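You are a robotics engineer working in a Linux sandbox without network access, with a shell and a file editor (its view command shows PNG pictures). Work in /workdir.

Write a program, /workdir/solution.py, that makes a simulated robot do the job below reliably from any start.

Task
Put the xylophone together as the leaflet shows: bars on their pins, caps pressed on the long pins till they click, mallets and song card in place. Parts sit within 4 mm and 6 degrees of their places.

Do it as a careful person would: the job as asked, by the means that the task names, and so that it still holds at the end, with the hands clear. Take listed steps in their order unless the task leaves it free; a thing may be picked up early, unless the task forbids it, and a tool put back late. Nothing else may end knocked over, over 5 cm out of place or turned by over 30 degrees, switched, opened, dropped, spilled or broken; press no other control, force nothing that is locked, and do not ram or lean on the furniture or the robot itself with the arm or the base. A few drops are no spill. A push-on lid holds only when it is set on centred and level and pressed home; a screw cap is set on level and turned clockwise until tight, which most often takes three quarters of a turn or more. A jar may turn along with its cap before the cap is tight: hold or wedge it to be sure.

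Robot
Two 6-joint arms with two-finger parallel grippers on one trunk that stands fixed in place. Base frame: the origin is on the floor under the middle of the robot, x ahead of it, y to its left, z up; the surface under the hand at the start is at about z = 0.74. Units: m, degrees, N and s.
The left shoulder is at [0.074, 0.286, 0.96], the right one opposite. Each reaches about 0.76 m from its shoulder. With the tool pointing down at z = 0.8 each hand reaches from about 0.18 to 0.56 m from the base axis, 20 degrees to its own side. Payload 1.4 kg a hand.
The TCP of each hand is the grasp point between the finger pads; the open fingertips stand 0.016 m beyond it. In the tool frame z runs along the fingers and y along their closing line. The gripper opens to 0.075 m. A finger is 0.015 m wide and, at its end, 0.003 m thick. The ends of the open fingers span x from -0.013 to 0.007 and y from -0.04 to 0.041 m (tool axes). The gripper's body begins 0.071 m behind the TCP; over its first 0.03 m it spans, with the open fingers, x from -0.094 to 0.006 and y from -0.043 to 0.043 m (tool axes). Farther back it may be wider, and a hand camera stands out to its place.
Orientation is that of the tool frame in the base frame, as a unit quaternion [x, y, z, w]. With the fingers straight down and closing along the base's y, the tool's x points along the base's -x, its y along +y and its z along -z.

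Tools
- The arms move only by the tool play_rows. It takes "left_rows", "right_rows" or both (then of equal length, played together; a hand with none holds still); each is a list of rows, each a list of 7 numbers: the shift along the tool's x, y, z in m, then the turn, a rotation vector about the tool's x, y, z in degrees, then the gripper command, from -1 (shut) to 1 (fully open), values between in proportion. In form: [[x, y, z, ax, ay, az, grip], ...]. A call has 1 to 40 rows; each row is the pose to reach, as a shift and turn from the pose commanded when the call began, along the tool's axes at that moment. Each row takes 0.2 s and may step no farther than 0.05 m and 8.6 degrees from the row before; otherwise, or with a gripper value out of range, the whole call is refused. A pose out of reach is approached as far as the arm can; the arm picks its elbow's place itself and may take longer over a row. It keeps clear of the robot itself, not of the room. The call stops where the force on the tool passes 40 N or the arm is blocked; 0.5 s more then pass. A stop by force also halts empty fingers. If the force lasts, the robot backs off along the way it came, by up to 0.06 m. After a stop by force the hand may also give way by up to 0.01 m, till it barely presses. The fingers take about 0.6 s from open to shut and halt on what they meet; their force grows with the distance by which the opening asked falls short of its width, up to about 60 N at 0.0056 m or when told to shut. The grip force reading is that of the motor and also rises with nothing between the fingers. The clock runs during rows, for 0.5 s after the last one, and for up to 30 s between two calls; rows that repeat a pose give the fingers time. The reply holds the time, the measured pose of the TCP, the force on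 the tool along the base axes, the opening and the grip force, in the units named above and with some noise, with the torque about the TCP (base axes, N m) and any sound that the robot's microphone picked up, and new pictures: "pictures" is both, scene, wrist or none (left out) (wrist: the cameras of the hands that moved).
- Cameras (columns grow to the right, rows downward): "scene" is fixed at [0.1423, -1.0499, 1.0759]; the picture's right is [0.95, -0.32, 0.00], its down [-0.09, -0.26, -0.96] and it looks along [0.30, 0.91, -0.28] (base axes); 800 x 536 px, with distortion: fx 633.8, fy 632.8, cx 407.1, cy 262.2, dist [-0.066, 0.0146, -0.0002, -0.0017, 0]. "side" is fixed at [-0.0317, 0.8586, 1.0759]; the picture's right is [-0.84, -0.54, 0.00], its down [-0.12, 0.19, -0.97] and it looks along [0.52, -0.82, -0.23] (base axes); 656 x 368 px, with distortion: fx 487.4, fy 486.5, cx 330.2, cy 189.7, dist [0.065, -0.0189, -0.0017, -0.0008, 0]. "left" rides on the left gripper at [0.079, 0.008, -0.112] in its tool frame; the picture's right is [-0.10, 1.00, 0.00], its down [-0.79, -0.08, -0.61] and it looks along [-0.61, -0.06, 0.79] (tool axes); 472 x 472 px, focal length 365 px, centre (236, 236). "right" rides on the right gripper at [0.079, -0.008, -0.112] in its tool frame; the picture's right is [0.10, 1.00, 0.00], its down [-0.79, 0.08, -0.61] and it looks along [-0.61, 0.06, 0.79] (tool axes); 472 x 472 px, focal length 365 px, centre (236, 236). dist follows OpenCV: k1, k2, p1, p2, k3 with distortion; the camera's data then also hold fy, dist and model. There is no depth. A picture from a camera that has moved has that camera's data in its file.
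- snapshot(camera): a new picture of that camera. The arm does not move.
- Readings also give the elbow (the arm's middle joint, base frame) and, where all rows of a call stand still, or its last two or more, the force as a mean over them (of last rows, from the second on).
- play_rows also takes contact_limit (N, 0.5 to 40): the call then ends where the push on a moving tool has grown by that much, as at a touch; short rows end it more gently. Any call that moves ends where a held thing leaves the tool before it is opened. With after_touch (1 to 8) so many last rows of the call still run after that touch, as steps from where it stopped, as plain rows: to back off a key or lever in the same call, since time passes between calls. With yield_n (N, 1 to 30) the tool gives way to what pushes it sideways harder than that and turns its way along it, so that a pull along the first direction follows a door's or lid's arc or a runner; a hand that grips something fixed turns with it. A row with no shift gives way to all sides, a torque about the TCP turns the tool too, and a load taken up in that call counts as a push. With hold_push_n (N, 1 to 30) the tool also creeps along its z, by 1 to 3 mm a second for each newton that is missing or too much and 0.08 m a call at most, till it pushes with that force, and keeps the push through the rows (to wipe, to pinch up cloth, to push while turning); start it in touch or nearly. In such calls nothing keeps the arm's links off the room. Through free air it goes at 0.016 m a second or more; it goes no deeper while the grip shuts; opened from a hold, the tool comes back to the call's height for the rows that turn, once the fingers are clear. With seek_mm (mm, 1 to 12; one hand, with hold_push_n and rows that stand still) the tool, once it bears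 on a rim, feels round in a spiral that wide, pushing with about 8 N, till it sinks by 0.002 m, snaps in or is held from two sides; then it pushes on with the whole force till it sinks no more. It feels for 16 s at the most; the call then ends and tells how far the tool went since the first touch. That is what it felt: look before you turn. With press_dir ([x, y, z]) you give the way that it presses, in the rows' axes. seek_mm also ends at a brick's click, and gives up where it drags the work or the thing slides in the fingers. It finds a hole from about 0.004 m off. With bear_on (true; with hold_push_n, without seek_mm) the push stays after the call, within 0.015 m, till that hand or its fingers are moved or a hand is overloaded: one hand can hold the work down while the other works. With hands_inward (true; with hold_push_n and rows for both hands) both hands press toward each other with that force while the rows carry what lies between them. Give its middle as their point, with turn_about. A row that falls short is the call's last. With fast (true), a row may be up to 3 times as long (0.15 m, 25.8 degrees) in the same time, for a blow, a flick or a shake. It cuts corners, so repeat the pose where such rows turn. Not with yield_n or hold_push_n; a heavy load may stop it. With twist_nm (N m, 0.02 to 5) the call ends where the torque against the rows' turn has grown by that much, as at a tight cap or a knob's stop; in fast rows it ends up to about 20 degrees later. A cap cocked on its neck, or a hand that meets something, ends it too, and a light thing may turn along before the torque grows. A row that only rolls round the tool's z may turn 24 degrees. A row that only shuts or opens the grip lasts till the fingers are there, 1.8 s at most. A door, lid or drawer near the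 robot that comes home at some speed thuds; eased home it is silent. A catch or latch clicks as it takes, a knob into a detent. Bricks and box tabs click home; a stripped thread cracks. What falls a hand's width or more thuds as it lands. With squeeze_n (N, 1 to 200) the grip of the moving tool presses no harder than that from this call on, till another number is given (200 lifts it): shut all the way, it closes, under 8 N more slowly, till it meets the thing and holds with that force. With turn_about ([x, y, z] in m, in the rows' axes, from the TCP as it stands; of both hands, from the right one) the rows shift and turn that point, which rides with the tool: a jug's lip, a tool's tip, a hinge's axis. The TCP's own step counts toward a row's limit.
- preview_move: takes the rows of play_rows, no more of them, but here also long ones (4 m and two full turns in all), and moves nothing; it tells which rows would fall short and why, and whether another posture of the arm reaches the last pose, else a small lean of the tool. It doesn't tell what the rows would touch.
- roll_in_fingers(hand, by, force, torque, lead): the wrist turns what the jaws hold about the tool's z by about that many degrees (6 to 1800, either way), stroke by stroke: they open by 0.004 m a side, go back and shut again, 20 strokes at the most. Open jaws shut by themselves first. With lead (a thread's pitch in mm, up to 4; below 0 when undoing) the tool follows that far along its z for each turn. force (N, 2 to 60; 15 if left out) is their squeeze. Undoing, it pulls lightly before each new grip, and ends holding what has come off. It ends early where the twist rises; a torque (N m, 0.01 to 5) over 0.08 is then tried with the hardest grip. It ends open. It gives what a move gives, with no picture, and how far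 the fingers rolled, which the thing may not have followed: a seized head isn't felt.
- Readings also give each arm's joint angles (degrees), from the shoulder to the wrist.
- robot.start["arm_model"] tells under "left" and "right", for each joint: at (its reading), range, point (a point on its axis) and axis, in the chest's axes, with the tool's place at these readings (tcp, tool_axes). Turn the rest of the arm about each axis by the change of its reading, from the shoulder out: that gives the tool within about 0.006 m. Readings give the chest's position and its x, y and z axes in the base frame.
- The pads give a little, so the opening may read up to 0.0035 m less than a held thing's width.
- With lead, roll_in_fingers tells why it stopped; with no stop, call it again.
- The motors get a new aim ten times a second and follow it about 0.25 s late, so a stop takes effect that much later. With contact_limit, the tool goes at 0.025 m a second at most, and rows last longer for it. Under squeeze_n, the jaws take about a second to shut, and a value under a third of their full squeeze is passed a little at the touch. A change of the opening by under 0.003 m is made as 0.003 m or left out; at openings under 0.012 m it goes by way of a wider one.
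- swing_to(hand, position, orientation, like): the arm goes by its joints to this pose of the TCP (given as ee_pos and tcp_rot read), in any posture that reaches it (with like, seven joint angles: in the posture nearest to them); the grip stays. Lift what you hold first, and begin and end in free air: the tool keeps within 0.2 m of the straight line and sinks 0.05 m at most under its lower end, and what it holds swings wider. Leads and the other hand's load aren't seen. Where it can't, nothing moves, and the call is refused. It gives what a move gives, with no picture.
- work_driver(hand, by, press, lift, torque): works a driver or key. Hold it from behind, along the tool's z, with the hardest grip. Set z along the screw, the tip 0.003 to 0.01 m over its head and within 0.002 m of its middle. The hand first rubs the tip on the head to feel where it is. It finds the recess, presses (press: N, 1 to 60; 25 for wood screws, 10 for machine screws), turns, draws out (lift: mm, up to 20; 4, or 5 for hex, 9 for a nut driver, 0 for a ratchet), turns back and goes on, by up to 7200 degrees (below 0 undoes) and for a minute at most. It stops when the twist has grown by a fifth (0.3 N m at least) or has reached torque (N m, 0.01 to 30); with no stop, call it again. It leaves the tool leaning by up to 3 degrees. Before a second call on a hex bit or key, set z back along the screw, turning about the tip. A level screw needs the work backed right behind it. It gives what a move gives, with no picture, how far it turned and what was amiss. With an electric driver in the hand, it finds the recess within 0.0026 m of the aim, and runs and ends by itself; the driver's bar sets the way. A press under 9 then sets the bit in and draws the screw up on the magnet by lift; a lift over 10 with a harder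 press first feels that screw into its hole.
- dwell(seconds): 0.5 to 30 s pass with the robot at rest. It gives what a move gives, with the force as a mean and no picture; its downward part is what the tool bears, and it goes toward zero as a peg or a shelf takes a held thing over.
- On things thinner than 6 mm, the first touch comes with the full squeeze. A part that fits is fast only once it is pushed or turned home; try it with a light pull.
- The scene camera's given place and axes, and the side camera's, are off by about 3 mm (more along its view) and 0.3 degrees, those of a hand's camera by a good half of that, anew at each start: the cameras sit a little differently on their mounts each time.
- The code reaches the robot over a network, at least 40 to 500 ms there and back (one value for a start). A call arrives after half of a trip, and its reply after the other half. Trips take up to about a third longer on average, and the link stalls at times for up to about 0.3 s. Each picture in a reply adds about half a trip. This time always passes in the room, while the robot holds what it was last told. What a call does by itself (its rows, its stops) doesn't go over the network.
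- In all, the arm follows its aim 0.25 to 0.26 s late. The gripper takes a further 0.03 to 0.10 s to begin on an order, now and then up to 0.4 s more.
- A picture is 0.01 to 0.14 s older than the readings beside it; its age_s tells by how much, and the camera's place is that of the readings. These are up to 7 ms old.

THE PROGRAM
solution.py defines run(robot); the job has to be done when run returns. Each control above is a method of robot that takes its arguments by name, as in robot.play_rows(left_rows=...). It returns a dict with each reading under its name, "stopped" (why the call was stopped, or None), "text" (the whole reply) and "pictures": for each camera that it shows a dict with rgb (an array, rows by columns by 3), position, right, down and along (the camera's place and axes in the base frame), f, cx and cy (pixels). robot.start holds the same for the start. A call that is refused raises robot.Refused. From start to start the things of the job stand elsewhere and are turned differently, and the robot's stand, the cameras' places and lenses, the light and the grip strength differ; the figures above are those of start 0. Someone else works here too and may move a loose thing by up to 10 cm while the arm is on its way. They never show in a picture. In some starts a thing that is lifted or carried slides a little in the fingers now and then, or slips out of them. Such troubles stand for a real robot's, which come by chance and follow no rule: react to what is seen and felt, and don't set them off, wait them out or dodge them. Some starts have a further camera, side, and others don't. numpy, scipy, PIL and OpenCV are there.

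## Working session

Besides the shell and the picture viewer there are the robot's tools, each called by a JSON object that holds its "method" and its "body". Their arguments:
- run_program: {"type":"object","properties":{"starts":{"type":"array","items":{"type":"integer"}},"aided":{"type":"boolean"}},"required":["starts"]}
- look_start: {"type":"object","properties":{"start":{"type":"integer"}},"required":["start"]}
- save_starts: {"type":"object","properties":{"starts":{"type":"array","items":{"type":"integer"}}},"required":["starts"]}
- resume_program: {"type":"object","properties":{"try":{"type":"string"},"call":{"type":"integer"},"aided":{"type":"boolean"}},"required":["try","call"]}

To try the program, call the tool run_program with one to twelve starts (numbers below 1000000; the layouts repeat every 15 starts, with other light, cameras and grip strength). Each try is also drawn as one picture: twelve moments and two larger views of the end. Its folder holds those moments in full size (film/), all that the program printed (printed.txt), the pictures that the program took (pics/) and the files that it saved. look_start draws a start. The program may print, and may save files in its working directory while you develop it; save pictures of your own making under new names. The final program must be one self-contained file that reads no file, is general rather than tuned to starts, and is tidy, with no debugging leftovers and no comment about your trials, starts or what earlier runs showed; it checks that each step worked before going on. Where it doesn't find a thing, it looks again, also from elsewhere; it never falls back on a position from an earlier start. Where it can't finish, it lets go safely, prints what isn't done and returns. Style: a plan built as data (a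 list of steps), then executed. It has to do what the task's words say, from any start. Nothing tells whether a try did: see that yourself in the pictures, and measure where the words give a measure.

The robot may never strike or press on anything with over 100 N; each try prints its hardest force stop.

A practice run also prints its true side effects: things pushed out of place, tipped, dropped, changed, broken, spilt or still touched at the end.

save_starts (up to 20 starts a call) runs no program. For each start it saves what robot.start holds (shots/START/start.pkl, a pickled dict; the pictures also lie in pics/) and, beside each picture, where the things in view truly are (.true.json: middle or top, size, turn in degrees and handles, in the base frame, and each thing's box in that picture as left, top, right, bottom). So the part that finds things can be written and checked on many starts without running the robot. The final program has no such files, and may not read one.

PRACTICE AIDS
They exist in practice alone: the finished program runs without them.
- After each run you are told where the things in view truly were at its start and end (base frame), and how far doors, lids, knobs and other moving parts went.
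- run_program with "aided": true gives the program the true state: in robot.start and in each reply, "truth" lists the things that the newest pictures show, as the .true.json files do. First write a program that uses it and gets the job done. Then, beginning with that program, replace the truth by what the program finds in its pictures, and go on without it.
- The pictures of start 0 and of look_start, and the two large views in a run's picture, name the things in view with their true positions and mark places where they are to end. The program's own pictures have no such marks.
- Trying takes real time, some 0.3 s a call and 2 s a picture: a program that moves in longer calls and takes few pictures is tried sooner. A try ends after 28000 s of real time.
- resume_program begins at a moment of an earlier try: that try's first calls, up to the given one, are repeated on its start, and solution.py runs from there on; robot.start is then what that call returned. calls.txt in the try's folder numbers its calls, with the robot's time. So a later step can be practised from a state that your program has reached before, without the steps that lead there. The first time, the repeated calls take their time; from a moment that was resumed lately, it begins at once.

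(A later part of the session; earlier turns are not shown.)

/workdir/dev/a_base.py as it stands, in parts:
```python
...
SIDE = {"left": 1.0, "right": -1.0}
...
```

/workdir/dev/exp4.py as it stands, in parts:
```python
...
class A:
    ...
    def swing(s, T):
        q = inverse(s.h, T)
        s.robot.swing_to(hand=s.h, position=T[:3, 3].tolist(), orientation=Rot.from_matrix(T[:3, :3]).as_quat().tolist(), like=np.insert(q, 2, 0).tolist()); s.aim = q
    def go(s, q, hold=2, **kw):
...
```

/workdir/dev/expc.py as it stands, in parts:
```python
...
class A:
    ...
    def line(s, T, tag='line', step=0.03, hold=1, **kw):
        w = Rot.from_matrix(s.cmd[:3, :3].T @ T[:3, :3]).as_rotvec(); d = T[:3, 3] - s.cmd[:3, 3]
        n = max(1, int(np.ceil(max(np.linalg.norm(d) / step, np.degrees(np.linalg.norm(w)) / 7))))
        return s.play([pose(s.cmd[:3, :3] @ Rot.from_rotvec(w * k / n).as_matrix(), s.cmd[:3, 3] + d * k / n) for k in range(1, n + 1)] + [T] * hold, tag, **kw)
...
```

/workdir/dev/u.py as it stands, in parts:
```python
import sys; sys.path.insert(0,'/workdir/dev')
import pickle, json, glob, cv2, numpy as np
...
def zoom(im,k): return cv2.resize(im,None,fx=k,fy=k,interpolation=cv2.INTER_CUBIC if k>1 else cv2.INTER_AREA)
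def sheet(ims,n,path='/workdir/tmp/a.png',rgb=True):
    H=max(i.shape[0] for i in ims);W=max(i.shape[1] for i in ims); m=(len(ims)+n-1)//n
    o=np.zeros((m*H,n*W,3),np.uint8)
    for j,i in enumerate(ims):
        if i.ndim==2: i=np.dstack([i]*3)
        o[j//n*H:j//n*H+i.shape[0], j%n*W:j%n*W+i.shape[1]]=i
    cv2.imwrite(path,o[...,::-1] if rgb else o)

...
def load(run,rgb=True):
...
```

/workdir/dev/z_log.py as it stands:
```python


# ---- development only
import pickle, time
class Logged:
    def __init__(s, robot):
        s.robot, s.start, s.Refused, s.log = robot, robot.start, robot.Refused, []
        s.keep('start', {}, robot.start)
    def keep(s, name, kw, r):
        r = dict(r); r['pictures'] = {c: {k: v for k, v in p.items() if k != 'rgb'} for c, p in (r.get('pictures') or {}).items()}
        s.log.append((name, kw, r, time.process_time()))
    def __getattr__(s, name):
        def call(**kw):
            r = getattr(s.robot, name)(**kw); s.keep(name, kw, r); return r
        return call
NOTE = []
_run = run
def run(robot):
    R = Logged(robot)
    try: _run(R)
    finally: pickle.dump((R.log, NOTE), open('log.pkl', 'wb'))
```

{"method": "run_program", "body": {"starts": [0,1,2,3,4,5,6,7,8,9,10,11], "aided": true}}

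```text
start 0: the program ran to its end; ended at 106 s after 42 calls; force stops 0; side effects: none; picture: runs/005_start0/film.png
truly, at the start (base frame, m): xylophone frame middle [0.562, 0.002, 0.769], turned -87.0 degrees; xylophone bar middle [0.55, 0.329, 0.745], turned -85.0 degrees; xylophone bar middle [0.485, -0.593, 0.745], turned 75.0 degrees; xylophone bar middle [0.576, 0.22, 0.745], turned -96.0 degrees; xylophone bar middle [0.347, -0.36, 0.745], turned 35.0 degrees; xylophone bar middle [0.255, 0.293, 0.745], turned 133.0 degrees; xylophone bar middle [0.647, -0.308, 0.745], turned -103.0 degrees; xylophone bar middle [0.558, 0.28, 0.745], turned -89.0 degrees; xylophone bar middle [0.316, -0.207, 0.745], turned 57.0 degrees; xylophone mallet middle [0.757, -0.303, 0.754], turned -166.0 degrees; xylophone mallet middle [0.318, -0.248, 0.755], turned -130.0 degrees; song card middle [0.572, 0.49, 0.781], turned -12.0 degrees; pin cap middle [0.372, 0.226, 0.747], turned -89.0 degrees; pin cap middle [0.55, 0.423, 0.747], turned 32.0 degrees; pin cap middle [0.325, -0.013, 0.747], turned 26.0 degrees; pin cap middle [0.459, 0.269, 0.747], turned 141.0 degrees
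truly, at the end (base frame, m): xylophone frame middle [0.562, 0.002, 0.769], turned -87.0 degrees; xylophone bar middle [0.55, 0.329, 0.745], turned -85.0 degrees; xylophone bar middle [0.485, -0.593, 0.745], turned 75.0 degrees; xylophone bar middle [0.576, 0.22, 0.745], turned -96.0 degrees; xylophone bar middle [0.347, -0.36, 0.745], turned 35.0 degrees; xylophone bar middle [0.255, 0.293, 0.745], turned 133.0 degrees; xylophone bar middle [0.647, -0.308, 0.745], turned -103.0 degrees; xylophone bar middle [0.558, 0.28, 0.745], turned -89.0 degrees; xylophone bar middle [0.316, -0.207, 0.745], turned 57.0 degrees; xylophone mallet middle [0.757, -0.303, 0.754], turned -166.0 degrees; xylophone mallet middle [0.318, -0.248, 0.755], turned -130.0 degrees; song card middle [0.572, 0.49, 0.781], turned -12.0 degrees; pin cap middle [0.372, 0.226, 0.747], turned -89.0 degrees; pin cap middle [0.55, 0.423, 0.747], turned 32.0 degrees; pin cap middle [0.325, -0.013, 0.747], turned 26.0 degrees; pin cap middle [0.459, 0.269, 0.747], turned 141.0 degrees

start 1: the program ran to its end; ended at 115 s after 42 calls; force stops 0; side effects: none; picture: runs/005_start1/film.png
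truly, at the start (base frame, m): xylophone frame middle [0.536, 0.0, 0.769], turned -88.0 degrees; xylophone bar middle [0.591, 0.335, 0.745], turned -90.0 degrees; xylophone bar middle [0.616, -0.329, 0.745], turned -96.0 degrees; xylophone bar middle [0.521, 0.247, 0.745], turned -95.0 degrees; xylophone bar middle [0.434, -0.303, 0.745], turned -131.0 degrees; xylophone bar middle [0.762, 0.293, 0.745], turned 72.0 degrees; xylophone bar middle [0.46, -0.575, 0.745], turned -106.0 degrees; xylophone bar middle [0.435, 0.533, 0.745], turned -88.0 degrees; xylophone bar middle [0.588, -0.267, 0.745], turned -84.0 degrees; xylophone mallet middle [0.388, -0.303, 0.754], turned 157.0 degrees; xylophone mallet middle [0.55, -0.575, 0.751], turned -59.0 degrees; song card middle [0.405, 0.422, 0.781], turned -9.0 degrees; pin cap middle [0.337, 0.236, 0.747], turned -171.0 degrees; pin cap middle [0.635, 0.21, 0.747], turned 92.0 degrees; pin cap middle [0.294, 0.252, 0.747], turned -179.0 degrees; pin cap middle [0.462, 0.316, 0.747], turned -140.0 degrees
truly, at the end (base frame, m): xylophone frame middle [0.536, 0.0, 0.769], turned -88.0 degrees; xylophone bar middle [0.591, 0.335, 0.745], turned -90.0 degrees; xylophone bar middle [0.616, -0.329, 0.745], turned -96.0 degrees; xylophone bar middle [0.521, 0.247, 0.745], turned -95.0 degrees; xylophone bar middle [0.434, -0.303, 0.745], turned -131.0 degrees; xylophone bar middle [0.762, 0.293, 0.745], turned 72.0 degrees; xylophone bar middle [0.46, -0.575, 0.745], turned -106.0 degrees; xylophone bar middle [0.435, 0.533, 0.745], turned -88.0 degrees; xylophone bar middle [0.588, -0.267, 0.745], turned -84.0 degrees; xylophone mallet middle [0.388, -0.303, 0.754], turned 157.0 degrees; xylophone mallet middle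 [0.55, -0.575, 0.751], turned -59.0 degrees; song card middle [0.405, 0.422, 0.781], turned -9.0 degrees; pin cap middle [0.337, 0.236, 0.747], turned -171.0 degrees; pin cap middle [0.635, 0.21, 0.747], turned 92.0 degrees; pin cap middle [0.294, 0.252, 0.747], turned -179.0 degrees; pin cap middle [0.462, 0.316, 0.747], turned -140.0 degrees

start 2: the program ran to its end; ended at 107 s after 42 calls; force stops 0; side effects: none; picture: runs/005_start2/film.png
truly, at the start (base frame, m): xylophone frame middle [0.53, 0.15, 0.769], turned -90.0 degrees; xylophone bar middle [0.689, 0.47, 0.745], turned -164.0 degrees; xylophone bar middle [0.548, -0.222, 0.745], turned -97.0 degrees; xylophone bar middle [0.553, 0.366, 0.745], turned -88.0 degrees; xylophone bar middle [0.579, -0.103, 0.745], turned -93.0 degrees; xylophone bar middle [0.289, 0.43, 0.745], turned 85.0 degrees; xylophone bar middle [0.572, -0.17, 0.745], turned -88.0 degrees; xylophone bar middle [0.49, 0.466, 0.745], turned 122.0 degrees; xylophone bar middle [0.414, -0.293, 0.745], turned 149.0 degrees; xylophone mallet middle [0.505, -0.375, 0.748], turned 179.0 degrees; xylophone mallet middle [0.625, -0.207, 0.748], turned -9.0 degrees; song card middle [0.513, 0.622, 0.781], turned -15.0 degrees; pin cap middle [0.37, 0.197, 0.747], turned 99.0 degrees; pin cap middle [0.433, 0.382, 0.747], turned 92.0 degrees; pin cap middle [0.585, 0.476, 0.747], turned 49.0 degrees; pin cap middle [0.366, 0.507, 0.747], turned 23.0 degrees
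truly, at the end (base frame, m): xylophone frame middle [0.53, 0.15, 0.769], turned -90.0 degrees; xylophone bar middle [0.689, 0.47, 0.745], turned -164.0 degrees; xylophone bar middle [0.548, -0.222, 0.745], turned -97.0 degrees; xylophone bar middle [0.553, 0.366, 0.745], turned -88.0 degrees; xylophone bar middle [0.579, -0.103, 0.745], turned -93.0 degrees; xylophone bar middle [0.289, 0.43, 0.745], turned 85.0 degrees; xylophone bar middle [0.572, -0.17, 0.745], turned -88.0 degrees; xylophone bar middle [0.49, 0.466, 0.745], turned 122.0 degrees; xylophone bar middle [0.414, -0.293, 0.745], turned 149.0 degrees; xylophone mallet middle [0.505, -0.375, 0.748], turned 179.0 degrees; xylophone mallet middle [0.625, -0.207, 0.748], turned -9.0 degrees; song card middle [0.513, 0.622, 0.781], turned -15.0 degrees; pin cap middle [0.37, 0.197, 0.747], turned 99.0 degrees; pin cap middle [0.433, 0.382, 0.747], turned 92.0 degrees; pin cap middle [0.585, 0.476, 0.747], turned 49.0 degrees; pin cap middle [0.366, 0.507, 0.747], turned 23.0 degrees

start 3: the program ran to its end; ended at 118 s after 42 calls; force stops 0; side effects: none; picture: runs/005_start3/film.png
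truly, at the start (base frame, m): xylophone frame middle [0.487, 0.22, 0.769], turned -5.0 degrees; xylophone bar middle [0.366, 0.594, 0.745], turned -81.0 degrees; xylophone bar middle [0.642, -0.169, 0.745], turned -77.0 degrees; xylophone bar middle [0.597, 0.415, 0.745], turned -113.0 degrees; xylophone bar middle [0.404, -0.143, 0.745], turned -75.0 degrees; xylophone bar middle [0.396, 0.45, 0.745], turned -158.0 degrees; xylophone bar middle [0.706, -0.097, 0.745], turned -76.0 degrees; xylophone bar middle [0.665, 0.542, 0.745], turned -144.0 degrees; xylophone bar middle [0.442, 0.008, 0.745], turned 135.0 degrees; xylophone mallet middle [0.626, -0.146, 0.755], turned 158.0 degrees; xylophone mallet middle [0.511, -0.114, 0.749], turned -65.0 degrees; song card middle [0.526, 0.532, 0.781], turned -8.0 degrees; pin cap middle [0.473, 0.398, 0.747], turned 125.0 degrees; pin cap middle [0.268, 0.405, 0.747], turned 134.0 degrees; pin cap middle [0.558, 0.6, 0.747], turned -165.0 degrees; pin cap middle [0.343, 0.669, 0.747], turned -37.0 degrees
truly, at the end (base frame, m): xylophone frame middle [0.487, 0.22, 0.769], turned -5.0 degrees; xylophone bar middle [0.366, 0.594, 0.745], turned -81.0 degrees; xylophone bar middle [0.642, -0.169, 0.745], turned -77.0 degrees; xylophone bar middle [0.597, 0.415, 0.745], turned -113.0 degrees; xylophone bar middle [0.404, -0.143, 0.745], turned -75.0 degrees; xylophone bar middle [0.396, 0.45, 0.745], turned -158.0 degrees; xylophone bar middle [0.706, -0.097, 0.745], turned -76.0 degrees; xylophone bar middle [0.665, 0.542, 0.745], turned -144.0 degrees; xylophone bar middle [0.442, 0.008, 0.745], turned 135.0 degrees; xylophone mallet middle [0.626, -0.146, 0.755], turned 158.0 degrees; xylophone mallet middle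 [0.511, -0.114, 0.749], turned -65.0 degrees; song card middle [0.526, 0.532, 0.781], turned -8.0 degrees; pin cap middle [0.473, 0.398, 0.747], turned 125.0 degrees; pin cap middle [0.268, 0.405, 0.747], turned 134.0 degrees; pin cap middle [0.558, 0.6, 0.747], turned -165.0 degrees; pin cap middle [0.343, 0.669, 0.747], turned -37.0 degrees

start 4: the program ran to its end; ended at 120 s after 42 calls; force stops 0; side effects: none; picture: runs/005_start4/film.png
truly, at the start (base frame, m): xylophone frame middle [0.526, 0.247, 0.769], turned 180.0 degrees; xylophone bar middle [0.534, 0.519, 0.745], turned -95.0 degrees; xylophone bar middle [0.526, 0.024, 0.745], turned 45.0 degrees; xylophone bar middle [0.524, 0.414, 0.745], turned 94.0 degrees; xylophone bar middle [0.251, -0.15, 0.745], turned -64.0 degrees; xylophone bar middle [0.64, 0.459, 0.745], turned 91.0 degrees; xylophone bar middle [0.579, -0.151, 0.745], turned 94.0 degrees; xylophone bar middle [0.428, 0.643, 0.745], turned -173.0 degrees; xylophone bar middle [0.648, 0.013, 0.745], turned -24.0 degrees; xylophone mallet middle [0.443, -0.002, 0.748], turned 102.0 degrees; xylophone mallet middle [0.58, -0.196, 0.754], turned -31.0 degrees; song card middle [0.568, 0.678, 0.781], turned -4.0 degrees; pin cap middle [0.296, 0.512, 0.747], turned 81.0 degrees; pin cap middle [0.225, 0.39, 0.747], turned -36.0 degrees; pin cap middle [0.286, 0.37, 0.747], turned 49.0 degrees; pin cap middle [0.535, 0.578, 0.747], turned -159.0 degrees
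truly, at the end (base frame, m): xylophone frame middle [0.526, 0.247, 0.769], turned 180.0 degrees; xylophone bar middle [0.534, 0.519, 0.745], turned -95.0 degrees; xylophone bar middle [0.526, 0.024, 0.745], turned 45.0 degrees; xylophone bar middle [0.524, 0.414, 0.745], turned 94.0 degrees; xylophone bar middle [0.251, -0.15, 0.745], turned -64.0 degrees; xylophone bar middle [0.64, 0.459, 0.745], turned 91.0 degrees; xylophone bar middle [0.579, -0.151, 0.745], turned 94.0 degrees; xylophone bar middle [0.428, 0.643, 0.745], turned -173.0 degrees; xylophone bar middle [0.648, 0.013, 0.745], turned -24.0 degrees; xylophone mallet middle [0.443, -0.002, 0.748], turned 102.0 degrees; xylophone mallet middle [0.58, -0.196, 0.754], turned -31.0 degrees; song card middle [0.568, 0.678, 0.781], turned -4.0 degrees; pin cap middle [0.296, 0.512, 0.747], turned 81.0 degrees; pin cap middle [0.225, 0.39, 0.747], turned -36.0 degrees; pin cap middle [0.286, 0.37, 0.747], turned 49.0 degrees; pin cap middle [0.535, 0.578, 0.747], turned -159.0 degrees

start 5: the program ran to its end; ended at 108 s after 42 calls; force stops 0; side effects: none; picture: runs/005_start5/film.png
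truly, at the start (base frame, m): xylophone frame middle [0.523, 0.059, 0.769], turned -90.0 degrees; xylophone bar middle [0.433, 0.474, 0.745], turned 162.0 degrees; xylophone bar middle [0.516, -0.54, 0.745], turned 150.0 degrees; xylophone bar middle [0.497, 0.27, 0.745], turned -93.0 degrees; xylophone bar middle [0.328, -0.413, 0.745], turned 171.0 degrees; xylophone bar middle [0.583, 0.407, 0.745], turned 72.0 degrees; xylophone bar middle [0.652, -0.237, 0.745], turned 177.0 degrees; xylophone bar middle [0.577, 0.333, 0.745], turned -98.0 degrees; xylophone bar middle [0.478, -0.285, 0.745], turned 135.0 degrees; xylophone mallet middle [0.403, -0.435, 0.748], turned -106.0 degrees; xylophone mallet middle [0.675, -0.333, 0.748], turned -173.0 degrees; song card middle [0.571, 0.544, 0.781], turned -12.0 degrees; pin cap middle [0.634, 0.289, 0.747], turned 171.0 degrees; pin cap middle [0.373, 0.279, 0.747], turned -101.0 degrees; pin cap middle [0.312, 0.208, 0.747], turned 145.0 degrees; pin cap middle [0.411, 0.352, 0.747], turned -95.0 degrees
truly, at the end (base frame, m): xylophone frame middle [0.523, 0.059, 0.769], turned -90.0 degrees; xylophone bar middle [0.433, 0.474, 0.745], turned 162.0 degrees; xylophone bar middle [0.516, -0.54, 0.745], turned 150.0 degrees; xylophone bar middle [0.497, 0.27, 0.745], turned -93.0 degrees; xylophone bar middle [0.328, -0.413, 0.745], turned 171.0 degrees; xylophone bar middle [0.583, 0.407, 0.745], turned 72.0 degrees; xylophone bar middle [0.652, -0.237, 0.745], turned 177.0 degrees; xylophone bar middle [0.577, 0.333, 0.745], turned -98.0 degrees; xylophone bar middle [0.478, -0.285, 0.745], turned 135.0 degrees; xylophone mallet middle [0.403, -0.435, 0.748], turned -106.0 degrees; xylophone mallet middle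 [0.675, -0.333, 0.748], turned -173.0 degrees; song card middle [0.571, 0.544, 0.781], turned -12.0 degrees; pin cap middle [0.634, 0.289, 0.747], turned 171.0 degrees; pin cap middle [0.373, 0.279, 0.747], turned -101.0 degrees; pin cap middle [0.312, 0.208, 0.747], turned 145.0 degrees; pin cap middle [0.411, 0.352, 0.747], turned -95.0 degrees

start 6: the program ran to its end; ended at 106 s after 42 calls; force stops 0; side effects: none; picture: runs/005_start6/film.png
truly, at the start (base frame, m): xylophone frame middle [0.548, 0.198, 0.769], turned -95.0 degrees; xylophone bar middle [0.65, 0.547, 0.745], turned 71.0 degrees; xylophone bar middle [0.403, -0.135, 0.745], turned -84.0 degrees; xylophone bar middle [0.593, 0.425, 0.745], turned -93.0 degrees; xylophone bar middle [0.387, -0.245, 0.745], turned -160.0 degrees; xylophone bar middle [0.269, 0.609, 0.745], turned 162.0 degrees; xylophone bar middle [0.661, -0.192, 0.745], turned -156.0 degrees; xylophone bar middle [0.5, 0.517, 0.745], turned -105.0 degrees; xylophone bar middle [0.578, -0.04, 0.745], turned -94.0 degrees; xylophone mallet middle [0.399, -0.084, 0.748], turned -168.0 degrees; xylophone mallet middle [0.605, -0.121, 0.748], turned 51.0 degrees; song card middle [0.624, 0.666, 0.781], turned 26.0 degrees; pin cap middle [0.372, 0.25, 0.747], turned -96.0 degrees; pin cap middle [0.335, 0.637, 0.747], turned -154.0 degrees; pin cap middle [0.287, 0.441, 0.747], turned 24.0 degrees; pin cap middle [0.28, 0.349, 0.747], turned -21.0 degrees
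truly, at the end (base frame, m): xylophone frame middle [0.548, 0.198, 0.769], turned -95.0 degrees; xylophone bar middle [0.65, 0.547, 0.745], turned 71.0 degrees; xylophone bar middle [0.403, -0.135, 0.745], turned -84.0 degrees; xylophone bar middle [0.593, 0.425, 0.745], turned -93.0 degrees; xylophone bar middle [0.387, -0.245, 0.745], turned -160.0 degrees; xylophone bar middle [0.269, 0.609, 0.745], turned 162.0 degrees; xylophone bar middle [0.661, -0.192, 0.745], turned -156.0 degrees; xylophone bar middle [0.5, 0.517, 0.745], turned -105.0 degrees; xylophone bar middle [0.578, -0.04, 0.745], turned -94.0 degrees; xylophone mallet middle [0.399, -0.084, 0.748], turned -168.0 degrees; xylophone mallet middle [0.605, -0.121, 0.748], turned 51.0 degrees; song card middle [0.624, 0.666, 0.781], turned 26.0 degrees; pin cap middle [0.372, 0.25, 0.747], turned -96.0 degrees; pin cap middle [0.335, 0.637, 0.747], turned -154.0 degrees; pin cap middle [0.287, 0.441, 0.747], turned 24.0 degrees; pin cap middle [0.28, 0.349, 0.747], turned -21.0 degrees

start 7: the program ran to its end; ended at 108 s after 42 calls; force stops 0; side effects: none; picture: runs/005_start7/film.png
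truly, at the start (base frame, m): xylophone frame middle [0.534, 0.081, 0.769], turned -91.0 degrees; xylophone bar middle [0.344, 0.34, 0.745], turned 81.0 degrees; xylophone bar middle [0.31, -0.354, 0.745], turned -2.0 degrees; xylophone bar middle [0.592, 0.297, 0.745], turned -86.0 degrees; xylophone bar middle [0.507, -0.177, 0.745], turned -52.0 degrees; xylophone bar middle [0.641, 0.644, 0.745], turned -106.0 degrees; xylophone bar middle [0.726, -0.443, 0.745], turned -121.0 degrees; xylophone bar middle [0.516, 0.42, 0.745], turned -107.0 degrees; xylophone bar middle [0.461, -0.264, 0.745], turned 90.0 degrees; xylophone mallet middle [0.487, -0.314, 0.748], turned 7.0 degrees; xylophone mallet middle [0.488, -0.215, 0.754], turned -143.0 degrees; song card middle [0.515, 0.539, 0.781], turned 21.0 degrees; pin cap middle [0.375, 0.217, 0.747], turned 120.0 degrees; pin cap middle [0.404, 0.514, 0.747], turned -123.0 degrees; pin cap middle [0.64, 0.562, 0.747], turned -136.0 degrees; pin cap middle [0.361, 0.453, 0.747], turned 41.0 degrees
truly, at the end (base frame, m): xylophone frame middle [0.534, 0.081, 0.769], turned -91.0 degrees; xylophone bar middle [0.344, 0.34, 0.745], turned 81.0 degrees; xylophone bar middle [0.31, -0.354, 0.745], turned -2.0 degrees; xylophone bar middle [0.592, 0.297, 0.745], turned -86.0 degrees; xylophone bar middle [0.507, -0.177, 0.745], turned -52.0 degrees; xylophone bar middle [0.641, 0.644, 0.745], turned -106.0 degrees; xylophone bar middle [0.726, -0.443, 0.745], turned -121.0 degrees; xylophone bar middle [0.516, 0.42, 0.745], turned -107.0 degrees; xylophone bar middle [0.461, -0.264, 0.745], turned 90.0 degrees; xylophone mallet middle [0.487, -0.314, 0.748], turned 7.0 degrees; xylophone mallet middle [0.488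, -0.215, 0.754], turned -143.0 degrees; song card middle [0.515, 0.539, 0.781], turned 21.0 degrees; pin cap middle [0.375, 0.217, 0.747], turned 120.0 degrees; pin cap middle [0.404, 0.514, 0.747], turned -123.0 degrees; pin cap middle [0.64, 0.562, 0.747], turned -136.0 degrees; pin cap middle [0.361, 0.453, 0.747], turned 41.0 degrees

start 8: the program ran to its end; ended at 117 s after 42 calls; force stops 0; side effects: none; picture: runs/005_start8/film.png
truly, at the start (base frame, m): xylophone frame middle [0.538, 0.09, 0.769], turned -88.0 degrees; xylophone bar middle [0.577, 0.395, 0.745], turned -64.0 degrees; xylophone bar middle [0.679, -0.271, 0.745], turned 88.0 degrees; xylophone bar middle [0.542, 0.309, 0.745], turned -86.0 degrees; xylophone bar middle [0.556, -0.167, 0.745], turned -86.0 degrees; xylophone bar middle [0.667, 0.472, 0.745], turned -89.0 degrees; xylophone bar middle [0.569, -0.221, 0.745], turned -94.0 degrees; xylophone bar middle [0.427, 0.451, 0.745], turned -17.0 degrees; xylophone bar middle [0.587, -0.12, 0.745], turned -93.0 degrees; xylophone mallet middle [0.456, -0.26, 0.754], turned -145.0 degrees; xylophone mallet middle [0.72, -0.212, 0.754], turned -133.0 degrees; song card middle [0.524, 0.559, 0.781], turned -10.0 degrees; pin cap middle [0.411, 0.304, 0.747], turned -148.0 degrees; pin cap middle [0.374, 0.471, 0.747], turned -16.0 degrees; pin cap middle [0.375, 0.373, 0.747], turned 121.0 degrees; pin cap middle [0.522, 0.466, 0.747], turned 104.0 degrees
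truly, at the end (base frame, m): xylophone frame middle [0.538, 0.09, 0.769], turned -88.0 degrees; xylophone bar middle [0.577, 0.395, 0.745], turned -64.0 degrees; xylophone bar middle [0.679, -0.271, 0.745], turned 88.0 degrees; xylophone bar middle [0.542, 0.309, 0.745], turned -86.0 degrees; xylophone bar middle [0.556, -0.167, 0.745], turned -86.0 degrees; xylophone bar middle [0.667, 0.472, 0.745], turned -89.0 degrees; xylophone bar middle [0.569, -0.221, 0.745], turned -94.0 degrees; xylophone bar middle [0.427, 0.451, 0.745], turned -17.0 degrees; xylophone bar middle [0.587, -0.12, 0.745], turned -93.0 degrees; xylophone mallet middle [0.456, -0.26, 0.754], turned -145.0 degrees; xylophone mallet middle [0.72, -0.212, 0.754], turned -133.0 degrees; song card middle [0.524, 0.559, 0.781], turned -10.0 degrees; pin cap middle [0.411, 0.304, 0.747], turned -148.0 degrees; pin cap middle [0.374, 0.471, 0.747], turned -16.0 degrees; pin cap middle [0.375, 0.373, 0.747], turned 121.0 degrees; pin cap middle [0.522, 0.466, 0.747], turned 104.0 degrees

start 9: the program ran to its end; ended at 114 s after 42 calls; force stops 0; side effects: none; picture: runs/005_start9/film.png
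truly, at the start (base frame, m): xylophone frame middle [0.542, 0.135, 0.769], turned -92.0 degrees; xylophone bar middle [0.313, 0.476, 0.745], turned 142.0 degrees; xylophone bar middle [0.71, -0.153, 0.745], turned -51.0 degrees; xylophone bar middle [0.543, 0.347, 0.745], turned -94.0 degrees; xylophone bar middle [0.319, 0.014, 0.745], turned 172.0 degrees; xylophone bar middle [0.737, 0.584, 0.745], turned -166.0 degrees; xylophone bar middle [0.537, -0.189, 0.745], turned 71.0 degrees; xylophone bar middle [0.514, 0.508, 0.745], turned 22.0 degrees; xylophone bar middle [0.568, -0.094, 0.745], turned -79.0 degrees; xylophone mallet middle [0.737, -0.133, 0.757], turned 22.0 degrees; xylophone mallet middle [0.504, -0.18, 0.757], turned -170.0 degrees; song card middle [0.538, 0.638, 0.781], turned -19.0 degrees; pin cap middle [0.378, 0.37, 0.747], turned -82.0 degrees; pin cap middle [0.509, 0.413, 0.747], turned -40.0 degrees; pin cap middle [0.67, 0.462, 0.747], turned 173.0 degrees; pin cap middle [0.299, 0.26, 0.747], turned 114.0 degrees
truly, at the end (base frame, m): xylophone frame middle [0.542, 0.135, 0.769], turned -92.0 degrees; xylophone bar middle [0.313, 0.476, 0.745], turned 142.0 degrees; xylophone bar middle [0.71, -0.153, 0.745], turned -51.0 degrees; xylophone bar middle [0.543, 0.347, 0.745], turned -94.0 degrees; xylophone bar middle [0.319, 0.014, 0.745], turned 172.0 degrees; xylophone bar middle [0.737, 0.584, 0.745], turned -166.0 degrees; xylophone bar middle [0.537, -0.189, 0.745], turned 71.0 degrees; xylophone bar middle [0.514, 0.508, 0.745], turned 22.0 degrees; xylophone bar middle [0.568, -0.094, 0.745], turned -79.0 degrees; xylophone mallet middle [0.737, -0.133, 0.757], turned 22.0 degrees; xylophone mallet middle [0.504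, -0.18, 0.757], turned -170.0 degrees; song card middle [0.538, 0.638, 0.781], turned -19.0 degrees; pin cap middle [0.378, 0.37, 0.747], turned -82.0 degrees; pin cap middle [0.509, 0.413, 0.747], turned -40.0 degrees; pin cap middle [0.67, 0.462, 0.747], turned 173.0 degrees; pin cap middle [0.299, 0.26, 0.747], turned 114.0 degrees

start 10: the program ran to its end; ended at 126 s after 42 calls; force stops 0; side effects: none; picture: runs/005_start10/film.png
truly, at the start (base frame, m): xylophone frame middle [0.524, 0.131, 0.769], turned -90.0 degrees; xylophone bar middle [0.645, 0.643, 0.745], turned -106.0 degrees; xylophone bar middle [0.636, -0.294, 0.745], turned -89.0 degrees; xylophone bar middle [0.766, 0.348, 0.745], turned -84.0 degrees; xylophone bar middle [0.376, -0.307, 0.745], turned -102.0 degrees; xylophone bar middle [0.493, 0.388, 0.745], turned 5.0 degrees; xylophone bar middle [0.367, -0.163, 0.745], turned 173.0 degrees; xylophone bar middle [0.264, 0.369, 0.745], turned 169.0 degrees; xylophone bar middle [0.542, -0.165, 0.745], turned -178.0 degrees; xylophone mallet middle [0.359, -0.147, 0.757], turned 170.0 degrees; xylophone mallet middle [0.548, -0.45, 0.748], turned -118.0 degrees; song card middle [0.632, 0.518, 0.781], turned 27.0 degrees; pin cap middle [0.369, -0.001, 0.747], turned -36.0 degrees; pin cap middle [0.441, 0.442, 0.747], turned -79.0 degrees; pin cap middle [0.376, 0.348, 0.747], turned -64.0 degrees; pin cap middle [0.562, 0.386, 0.747], turned 10.0 degrees
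truly, at the end (base frame, m): xylophone frame middle [0.524, 0.131, 0.769], turned -90.0 degrees; xylophone bar middle [0.645, 0.643, 0.745], turned -106.0 degrees; xylophone bar middle [0.636, -0.294, 0.745], turned -89.0 degrees; xylophone bar middle [0.766, 0.348, 0.745], turned -84.0 degrees; xylophone bar middle [0.376, -0.307, 0.745], turned -102.0 degrees; xylophone bar middle [0.493, 0.388, 0.745], turned 5.0 degrees; xylophone bar middle [0.367, -0.163, 0.745], turned 173.0 degrees; xylophone bar middle [0.264, 0.369, 0.745], turned 169.0 degrees; xylophone bar middle [0.542, -0.165, 0.745], turned -178.0 degrees; xylophone mallet middle [0.359, -0.147, 0.757], turned 170.0 degrees; xylophone mallet middle [0.548, -0.45, 0.748], turned -118.0 degrees; song card middle [0.632, 0.518, 0.781], turned 27.0 degrees; pin cap middle [0.369, -0.001, 0.747], turned -36.0 degrees; pin cap middle [0.441, 0.442, 0.747], turned -79.0 degrees; pin cap middle [0.376, 0.348, 0.747], turned -64.0 degrees; pin cap middle [0.562, 0.386, 0.747], turned 10.0 degrees

start 11: the program ran to its end; ended at 108 s after 42 calls; force stops 0; side effects: none; picture: runs/005_start11/film.png
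truly, at the start (base frame, m): xylophone frame middle [0.355, 0.045, 0.769], turned 1.0 degrees; xylophone bar middle [0.568, 0.395, 0.745], turned 73.0 degrees; xylophone bar middle [0.74, -0.332, 0.745], turned 14.0 degrees; xylophone bar middle [0.59, 0.197, 0.745], turned -5.0 degrees; xylophone bar middle [0.471, -0.232, 0.745], turned -83.0 degrees; xylophone bar middle [0.308, 0.307, 0.745], turned 72.0 degrees; xylophone bar middle [0.373, -0.16, 0.745], turned -53.0 degrees; xylophone bar middle [0.491, 0.62, 0.745], turned -19.0 degrees; xylophone bar middle [0.618, -0.156, 0.745], turned -81.0 degrees; xylophone mallet middle [0.491, -0.243, 0.757], turned 128.0 degrees; xylophone mallet middle [0.453, -0.486, 0.748], turned -32.0 degrees; song card middle [0.576, 0.497, 0.781], turned 6.0 degrees; pin cap middle [0.407, 0.274, 0.747], turned -32.0 degrees; pin cap middle [0.644, 0.155, 0.747], turned -86.0 degrees; pin cap middle [0.635, 0.307, 0.747], turned -60.0 degrees; pin cap middle [0.552, 0.291, 0.747], turned -7.0 degrees
truly, at the end (base frame, m): xylophone frame middle [0.355, 0.045, 0.769], turned 1.0 degrees; xylophone bar middle [0.568, 0.395, 0.745], turned 73.0 degrees; xylophone bar middle [0.74, -0.332, 0.745], turned 14.0 degrees; xylophone bar middle [0.59, 0.197, 0.745], turned -5.0 degrees; xylophone bar middle [0.471, -0.232, 0.745], turned -83.0 degrees; xylophone bar middle [0.308, 0.307, 0.745], turned 72.0 degrees; xylophone bar middle [0.373, -0.16, 0.745], turned -53.0 degrees; xylophone bar middle [0.491, 0.62, 0.745], turned -19.0 degrees; xylophone bar middle [0.618, -0.156, 0.745], turned -81.0 degrees; xylophone mallet middle [0.491, -0.243, 0.757], turned 128.0 degrees; xylophone mallet middle [0.453, -0.486, 0.748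], turned -32.0 degrees; song card middle [0.576, 0.497, 0.781], turned 6.0 degrees; pin cap middle [0.407, 0.274, 0.747], turned -32.0 degrees; pin cap middle [0.644, 0.155, 0.747], turned -86.0 degrees; pin cap middle [0.635, 0.307, 0.747], turned -60.0 degrees; pin cap middle [0.552, 0.291, 0.747], turned -7.0 degrees
```

{"method": "run_program", "body": {"starts": [12,13,14], "aided": true}}

```text
start 12: the program ran to its end; ended at 118 s after 42 calls; force stops 0; side effects: none; picture: runs/006_start12/film.png
truly, at the start (base frame, m): xylophone frame middle [0.547, 0.148, 0.769], turned -91.0 degrees; xylophone bar middle [0.57, 0.471, 0.745], turned -90.0 degrees; xylophone bar middle [0.574, -0.232, 0.745], turned -85.0 degrees; xylophone bar middle [0.579, 0.369, 0.745], turned -88.0 degrees; xylophone bar middle [0.501, -0.181, 0.745], turned -85.0 degrees; xylophone bar middle [0.351, 0.522, 0.745], turned -2.0 degrees; xylophone bar middle [0.564, -0.458, 0.745], turned -159.0 degrees; xylophone bar middle [0.537, 0.423, 0.745], turned -96.0 degrees; xylophone bar middle [0.518, -0.106, 0.745], turned 120.0 degrees; xylophone mallet middle [0.372, -0.11, 0.748], turned 166.0 degrees; xylophone mallet middle [0.643, -0.181, 0.753], turned -91.0 degrees; song card middle [0.549, 0.55, 0.781], turned 4.0 degrees; pin cap middle [0.35, 0.225, 0.747], turned 47.0 degrees; pin cap middle [0.302, 0.374, 0.747], turned 136.0 degrees; pin cap middle [0.348, 0.268, 0.747], turned -68.0 degrees; pin cap middle [0.429, 0.368, 0.747], turned -82.0 degrees
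truly, at the end (base frame, m): xylophone frame middle [0.547, 0.148, 0.769], turned -91.0 degrees; xylophone bar middle [0.57, 0.471, 0.745], turned -90.0 degrees; xylophone bar middle [0.574, -0.232, 0.745], turned -85.0 degrees; xylophone bar middle [0.579, 0.369, 0.745], turned -88.0 degrees; xylophone bar middle [0.501, -0.181, 0.745], turned -85.0 degrees; xylophone bar middle [0.351, 0.522, 0.745], turned -2.0 degrees; xylophone bar middle [0.564, -0.458, 0.745], turned -159.0 degrees; xylophone bar middle [0.537, 0.423, 0.745], turned -96.0 degrees; xylophone bar middle [0.518, -0.106, 0.745], turned 120.0 degrees; xylophone mallet middle [0.372, -0.11, 0.748], turned 166.0 degrees; xylophone mallet middle [0.643, -0.181, 0.753], turned -91.0 degrees; song card middle [0.549, 0.55, 0.781], turned 4.0 degrees; pin cap middle [0.35, 0.225, 0.747], turned 47.0 degrees; pin cap middle [0.302, 0.374, 0.747], turned 136.0 degrees; pin cap middle [0.348, 0.268, 0.747], turned -68.0 degrees; pin cap middle [0.429, 0.368, 0.747], turned -82.0 degrees

start 13: the program ran to its end; ended at 130 s after 42 calls; force stops 0; side effects: none; picture: runs/006_start13/film.png
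truly, at the start (base frame, m): xylophone frame middle [0.543, -0.004, 0.769], turned -87.0 degrees; xylophone bar middle [0.561, 0.33, 0.745], turned -87.0 degrees; xylophone bar middle [0.35, -0.347, 0.745], turned -106.0 degrees; xylophone bar middle [0.566, 0.223, 0.745], turned -84.0 degrees; xylophone bar middle [0.534, -0.273, 0.745], turned 101.0 degrees; xylophone bar middle [0.493, 0.403, 0.745], turned -93.0 degrees; xylophone bar middle [0.57, -0.324, 0.745], turned -92.0 degrees; xylophone bar middle [0.533, 0.28, 0.745], turned -89.0 degrees; xylophone bar middle [0.349, -0.488, 0.745], turned -147.0 degrees; xylophone mallet middle [0.38, -0.305, 0.754], turned -131.0 degrees; xylophone mallet middle [0.603, -0.28, 0.756], turned -25.0 degrees; song card middle [0.438, 0.465, 0.781], turned -3.0 degrees; pin cap middle [0.544, 0.448, 0.747], turned 160.0 degrees; pin cap middle [0.595, 0.422, 0.747], turned 99.0 degrees; pin cap middle [0.316, 0.09, 0.747], turned 89.0 degrees; pin cap middle [0.311, 0.17, 0.747], turned -97.0 degrees
truly, at the end (base frame, m): xylophone frame middle [0.543, -0.004, 0.769], turned -87.0 degrees; xylophone bar middle [0.561, 0.33, 0.745], turned -87.0 degrees; xylophone bar middle [0.35, -0.347, 0.745], turned -106.0 degrees; xylophone bar middle [0.566, 0.223, 0.745], turned -84.0 degrees; xylophone bar middle [0.534, -0.273, 0.745], turned 101.0 degrees; xylophone bar middle [0.493, 0.403, 0.745], turned -93.0 degrees; xylophone bar middle [0.57, -0.324, 0.745], turned -92.0 degrees; xylophone bar middle [0.533, 0.28, 0.745], turned -89.0 degrees; xylophone bar middle [0.349, -0.488, 0.745], turned -147.0 degrees; xylophone mallet middle [0.38, -0.305, 0.754], turned -131.0 degrees; xylophone mallet middle [0.603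, -0.28, 0.756], turned -25.0 degrees; song card middle [0.438, 0.465, 0.781], turned -3.0 degrees; pin cap middle [0.544, 0.448, 0.747], turned 160.0 degrees; pin cap middle [0.595, 0.422, 0.747], turned 99.0 degrees; pin cap middle [0.316, 0.09, 0.747], turned 89.0 degrees; pin cap middle [0.311, 0.17, 0.747], turned -97.0 degrees

start 14: the program ran to its end; ended at 127 s after 42 calls; force stops 0; side effects: none; picture: runs/006_start14/film.png
truly, at the start (base frame, m): xylophone frame middle [0.53, 0.0, 0.769], turned -90.0 degrees; xylophone bar middle [0.497, 0.55, 0.745], turned -90.0 degrees; xylophone bar middle [0.594, -0.576, 0.745], turned -65.0 degrees; xylophone bar middle [0.579, 0.245, 0.745], turned -81.0 degrees; xylophone bar middle [0.659, -0.348, 0.745], turned 45.0 degrees; xylophone bar middle [0.588, 0.341, 0.745], turned 51.0 degrees; xylophone bar middle [0.508, -0.32, 0.745], turned -62.0 degrees; xylophone bar middle [0.444, 0.258, 0.745], turned -45.0 degrees; xylophone bar middle [0.32, -0.182, 0.745], turned -116.0 degrees; xylophone mallet middle [0.388, -0.333, 0.748], turned 154.0 degrees; xylophone mallet middle [0.553, -0.565, 0.748], turned -152.0 degrees; song card middle [0.487, 0.449, 0.781], turned 8.0 degrees; pin cap middle [0.28, 0.363, 0.747], turned -102.0 degrees; pin cap middle [0.421, 0.373, 0.747], turned -121.0 degrees; pin cap middle [0.284, 0.095, 0.747], turned -163.0 degrees; pin cap middle [0.722, 0.362, 0.747], turned 138.0 degrees
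truly, at the end (base frame, m): xylophone frame middle [0.53, 0.0, 0.769], turned -90.0 degrees; xylophone bar middle [0.497, 0.55, 0.745], turned -90.0 degrees; xylophone bar middle [0.594, -0.576, 0.745], turned -65.0 degrees; xylophone bar middle [0.579, 0.245, 0.745], turned -81.0 degrees; xylophone bar middle [0.659, -0.348, 0.745], turned 45.0 degrees; xylophone bar middle [0.588, 0.341, 0.745], turned 51.0 degrees; xylophone bar middle [0.508, -0.32, 0.745], turned -62.0 degrees; xylophone bar middle [0.444, 0.258, 0.745], turned -45.0 degrees; xylophone bar middle [0.32, -0.182, 0.745], turned -116.0 degrees; xylophone mallet middle [0.388, -0.333, 0.748], turned 154.0 degrees; xylophone mallet middle [0.553, -0.565, 0.748], turned -152.0 degrees; song card middle [0.487, 0.449, 0.781], turned 8.0 degrees; pin cap middle [0.28, 0.363, 0.747], turned -102.0 degrees; pin cap middle [0.421, 0.373, 0.747], turned -121.0 degrees; pin cap middle [0.284, 0.095, 0.747], turned -163.0 degrees; pin cap middle [0.722, 0.362, 0.747], turned 138.0 degrees
```

```bash
cd /workdir && python3 - <<'E'
import sys; sys.path.insert(0,'dev')
from u import *
L,N=load('005_start0')
ims=[p['rgb'] for n,k,r,t in L[1:] for p in r['pictures'].values()]
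print(len(ims))
sheet([zoom(i,.62) for i in ims[:13]+ims[19:30]],6)
E
```

```text
38
```

View /workdir/tmp/a.png

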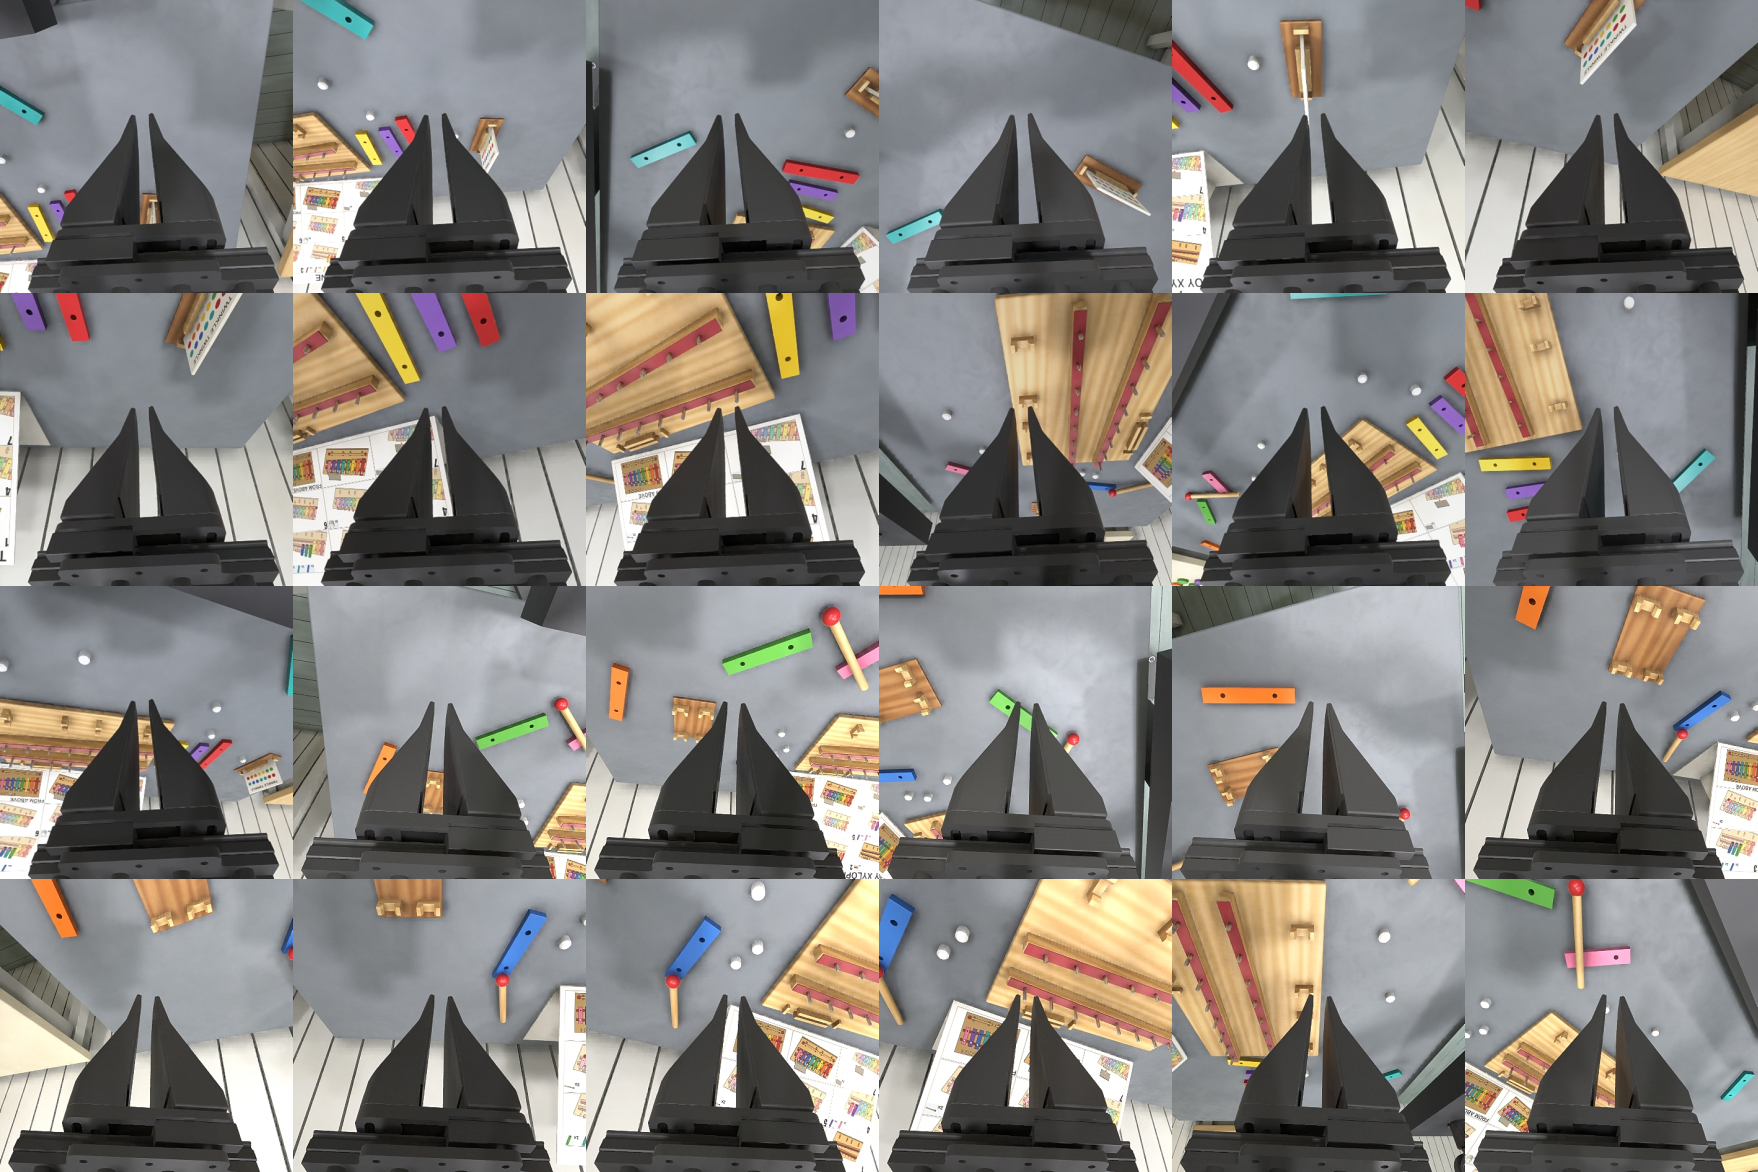

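```bash
cd /workdir
cat > tmp/t.py <<'E'
import sys; sys.path.insert(0,'/workdir/dev')
from u import *; from a_base import *
RUN=lambda s: f'{5 if s<12 else 6:03d}_start{s}'
H=np.zeros((256,360)); ims=[]
for s in range(15):
    L,N=load(RUN(s)); out=[]
    for h in SIDE:
        tab=[]
        for n,k,r,t in L[1:]:
            p=r['pictures'].get(h)
            if not p: continue
            im=p['rgb'].astype(np.float32); C=np.array([p['right'],p['down'],p['along']]).T
            v,u=np.mgrid[:472,:472]; d=np.dstack([(u-236)/365,(v-236)/365,np.ones_like(u)])@C.T
            t=(.745-p['position'][2])/np.minimum(d[...,2],-1e-3); X=p['position']+d*t[...,None]
            ok=(X[...,0]>.22)&(X[...,0]<.66)&(abs(X[...,1])<.62)&(v<180)
            sat=(im.max(2)-im.min(2))/(im.max(2)+1)
            g=ok&(sat<.25)
            if g.sum()<5000: continue
            m=np.median(im[g],0); tab.append(m)
            w=im*(m.mean()/m); hsv=cv2.cvtColor(w/255,cv2.COLOR_RGB2HSV)
            e=cv2.Laplacian(cv2.GaussianBlur(im,(0,0),1.5),-1); fl=(abs(e).max(2)<2)&ok&(hsv[...,1]>.12)&(hsv[...,2]>.15)
            np.add.at(H,((hsv[...,1][fl]*255).astype(int).clip(0,255),(hsv[...,0][fl].astype(int)+40)%360),1)
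        tab=np.array(tab); out+=[np.median(tab/tab.mean(1,keepdims=True),0).round(2),tab.mean(1).min().round(),tab.mean(1).max().round()]
    print(s,*out)
o=cv2.applyColorMap((np.log1p(H)/np.log1p(H.max())*255).astype(np.uint8),cv2.COLORMAP_TURBO); o=cv2.resize(o,(1800,768),interpolation=cv2.INTER_NEAREST)
for h in range(-40,320,10): cv2.line(o,((h+40)*5,0),((h+40)*5,25),(255,255,255)); cv2.putText(o,str(h),((h+40)*5+2,40),0,.45,(255,255,255))
for s in range(1,10): cv2.putText(o,str(s/10),(0,int(s*76.8)),0,.45,(255,255,255))
cv2.imwrite('/workdir/tmp/a.png',o)
E
python3 tmp/t.py
```

```text
0 [0.96 0.99 1.04] 106.0 158.0 [0.98 1.   1.03] 131.0 184.0
1 [1. 1. 1.] 107.0 159.0 [0.93 1.   1.07] 102.0 154.0
2 [0.94 0.99 1.07] 91.0 169.0 [0.94 1.   1.06] 105.0 148.0
3 [1.   1.01 0.99] 118.0 145.0 [1.   1.   0.99] 93.0 134.0
4 [0.95 0.99 1.05] 106.0 145.0 [0.94 1.   1.06] 116.0 150.0
5 [0.97 0.99 1.04] 100.0 147.0 [0.95 1.   1.05] 101.0 145.0
6 [0.98 0.99 1.03] 129.0 233.0 [0.98 0.99 1.03] 108.0 161.0
7 [0.94 1.   1.06] 88.0 170.0 [0.98 0.99 1.03] 103.0 170.0
8 [0.94 1.01 1.06] 76.0 136.0 [0.99 1.   1.01] 112.0 170.0
9 [1.01 1.01 0.98] 104.0 141.0 [1.02 1.01 0.97] 114.0 170.0
10 [0.94 1.   1.06] 116.0 167.0 [0.96 1.   1.04] 133.0 235.0
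11 [0.98 0.98 1.03] 99.0 136.0 [0.94 0.99 1.07] 97.0 133.0
12 [1.   0.99 1.01] 112.0 156.0 [0.89 1.01 1.1 ] 87.0 129.0
13 [0.96 1.   1.05] 92.0 140.0 [0.94 1.   1.06] 94.0 138.0
14 [0.95 1.01 1.05] 90.0 175.0 [0.95 1.   1.04] 109.0 175.0
```

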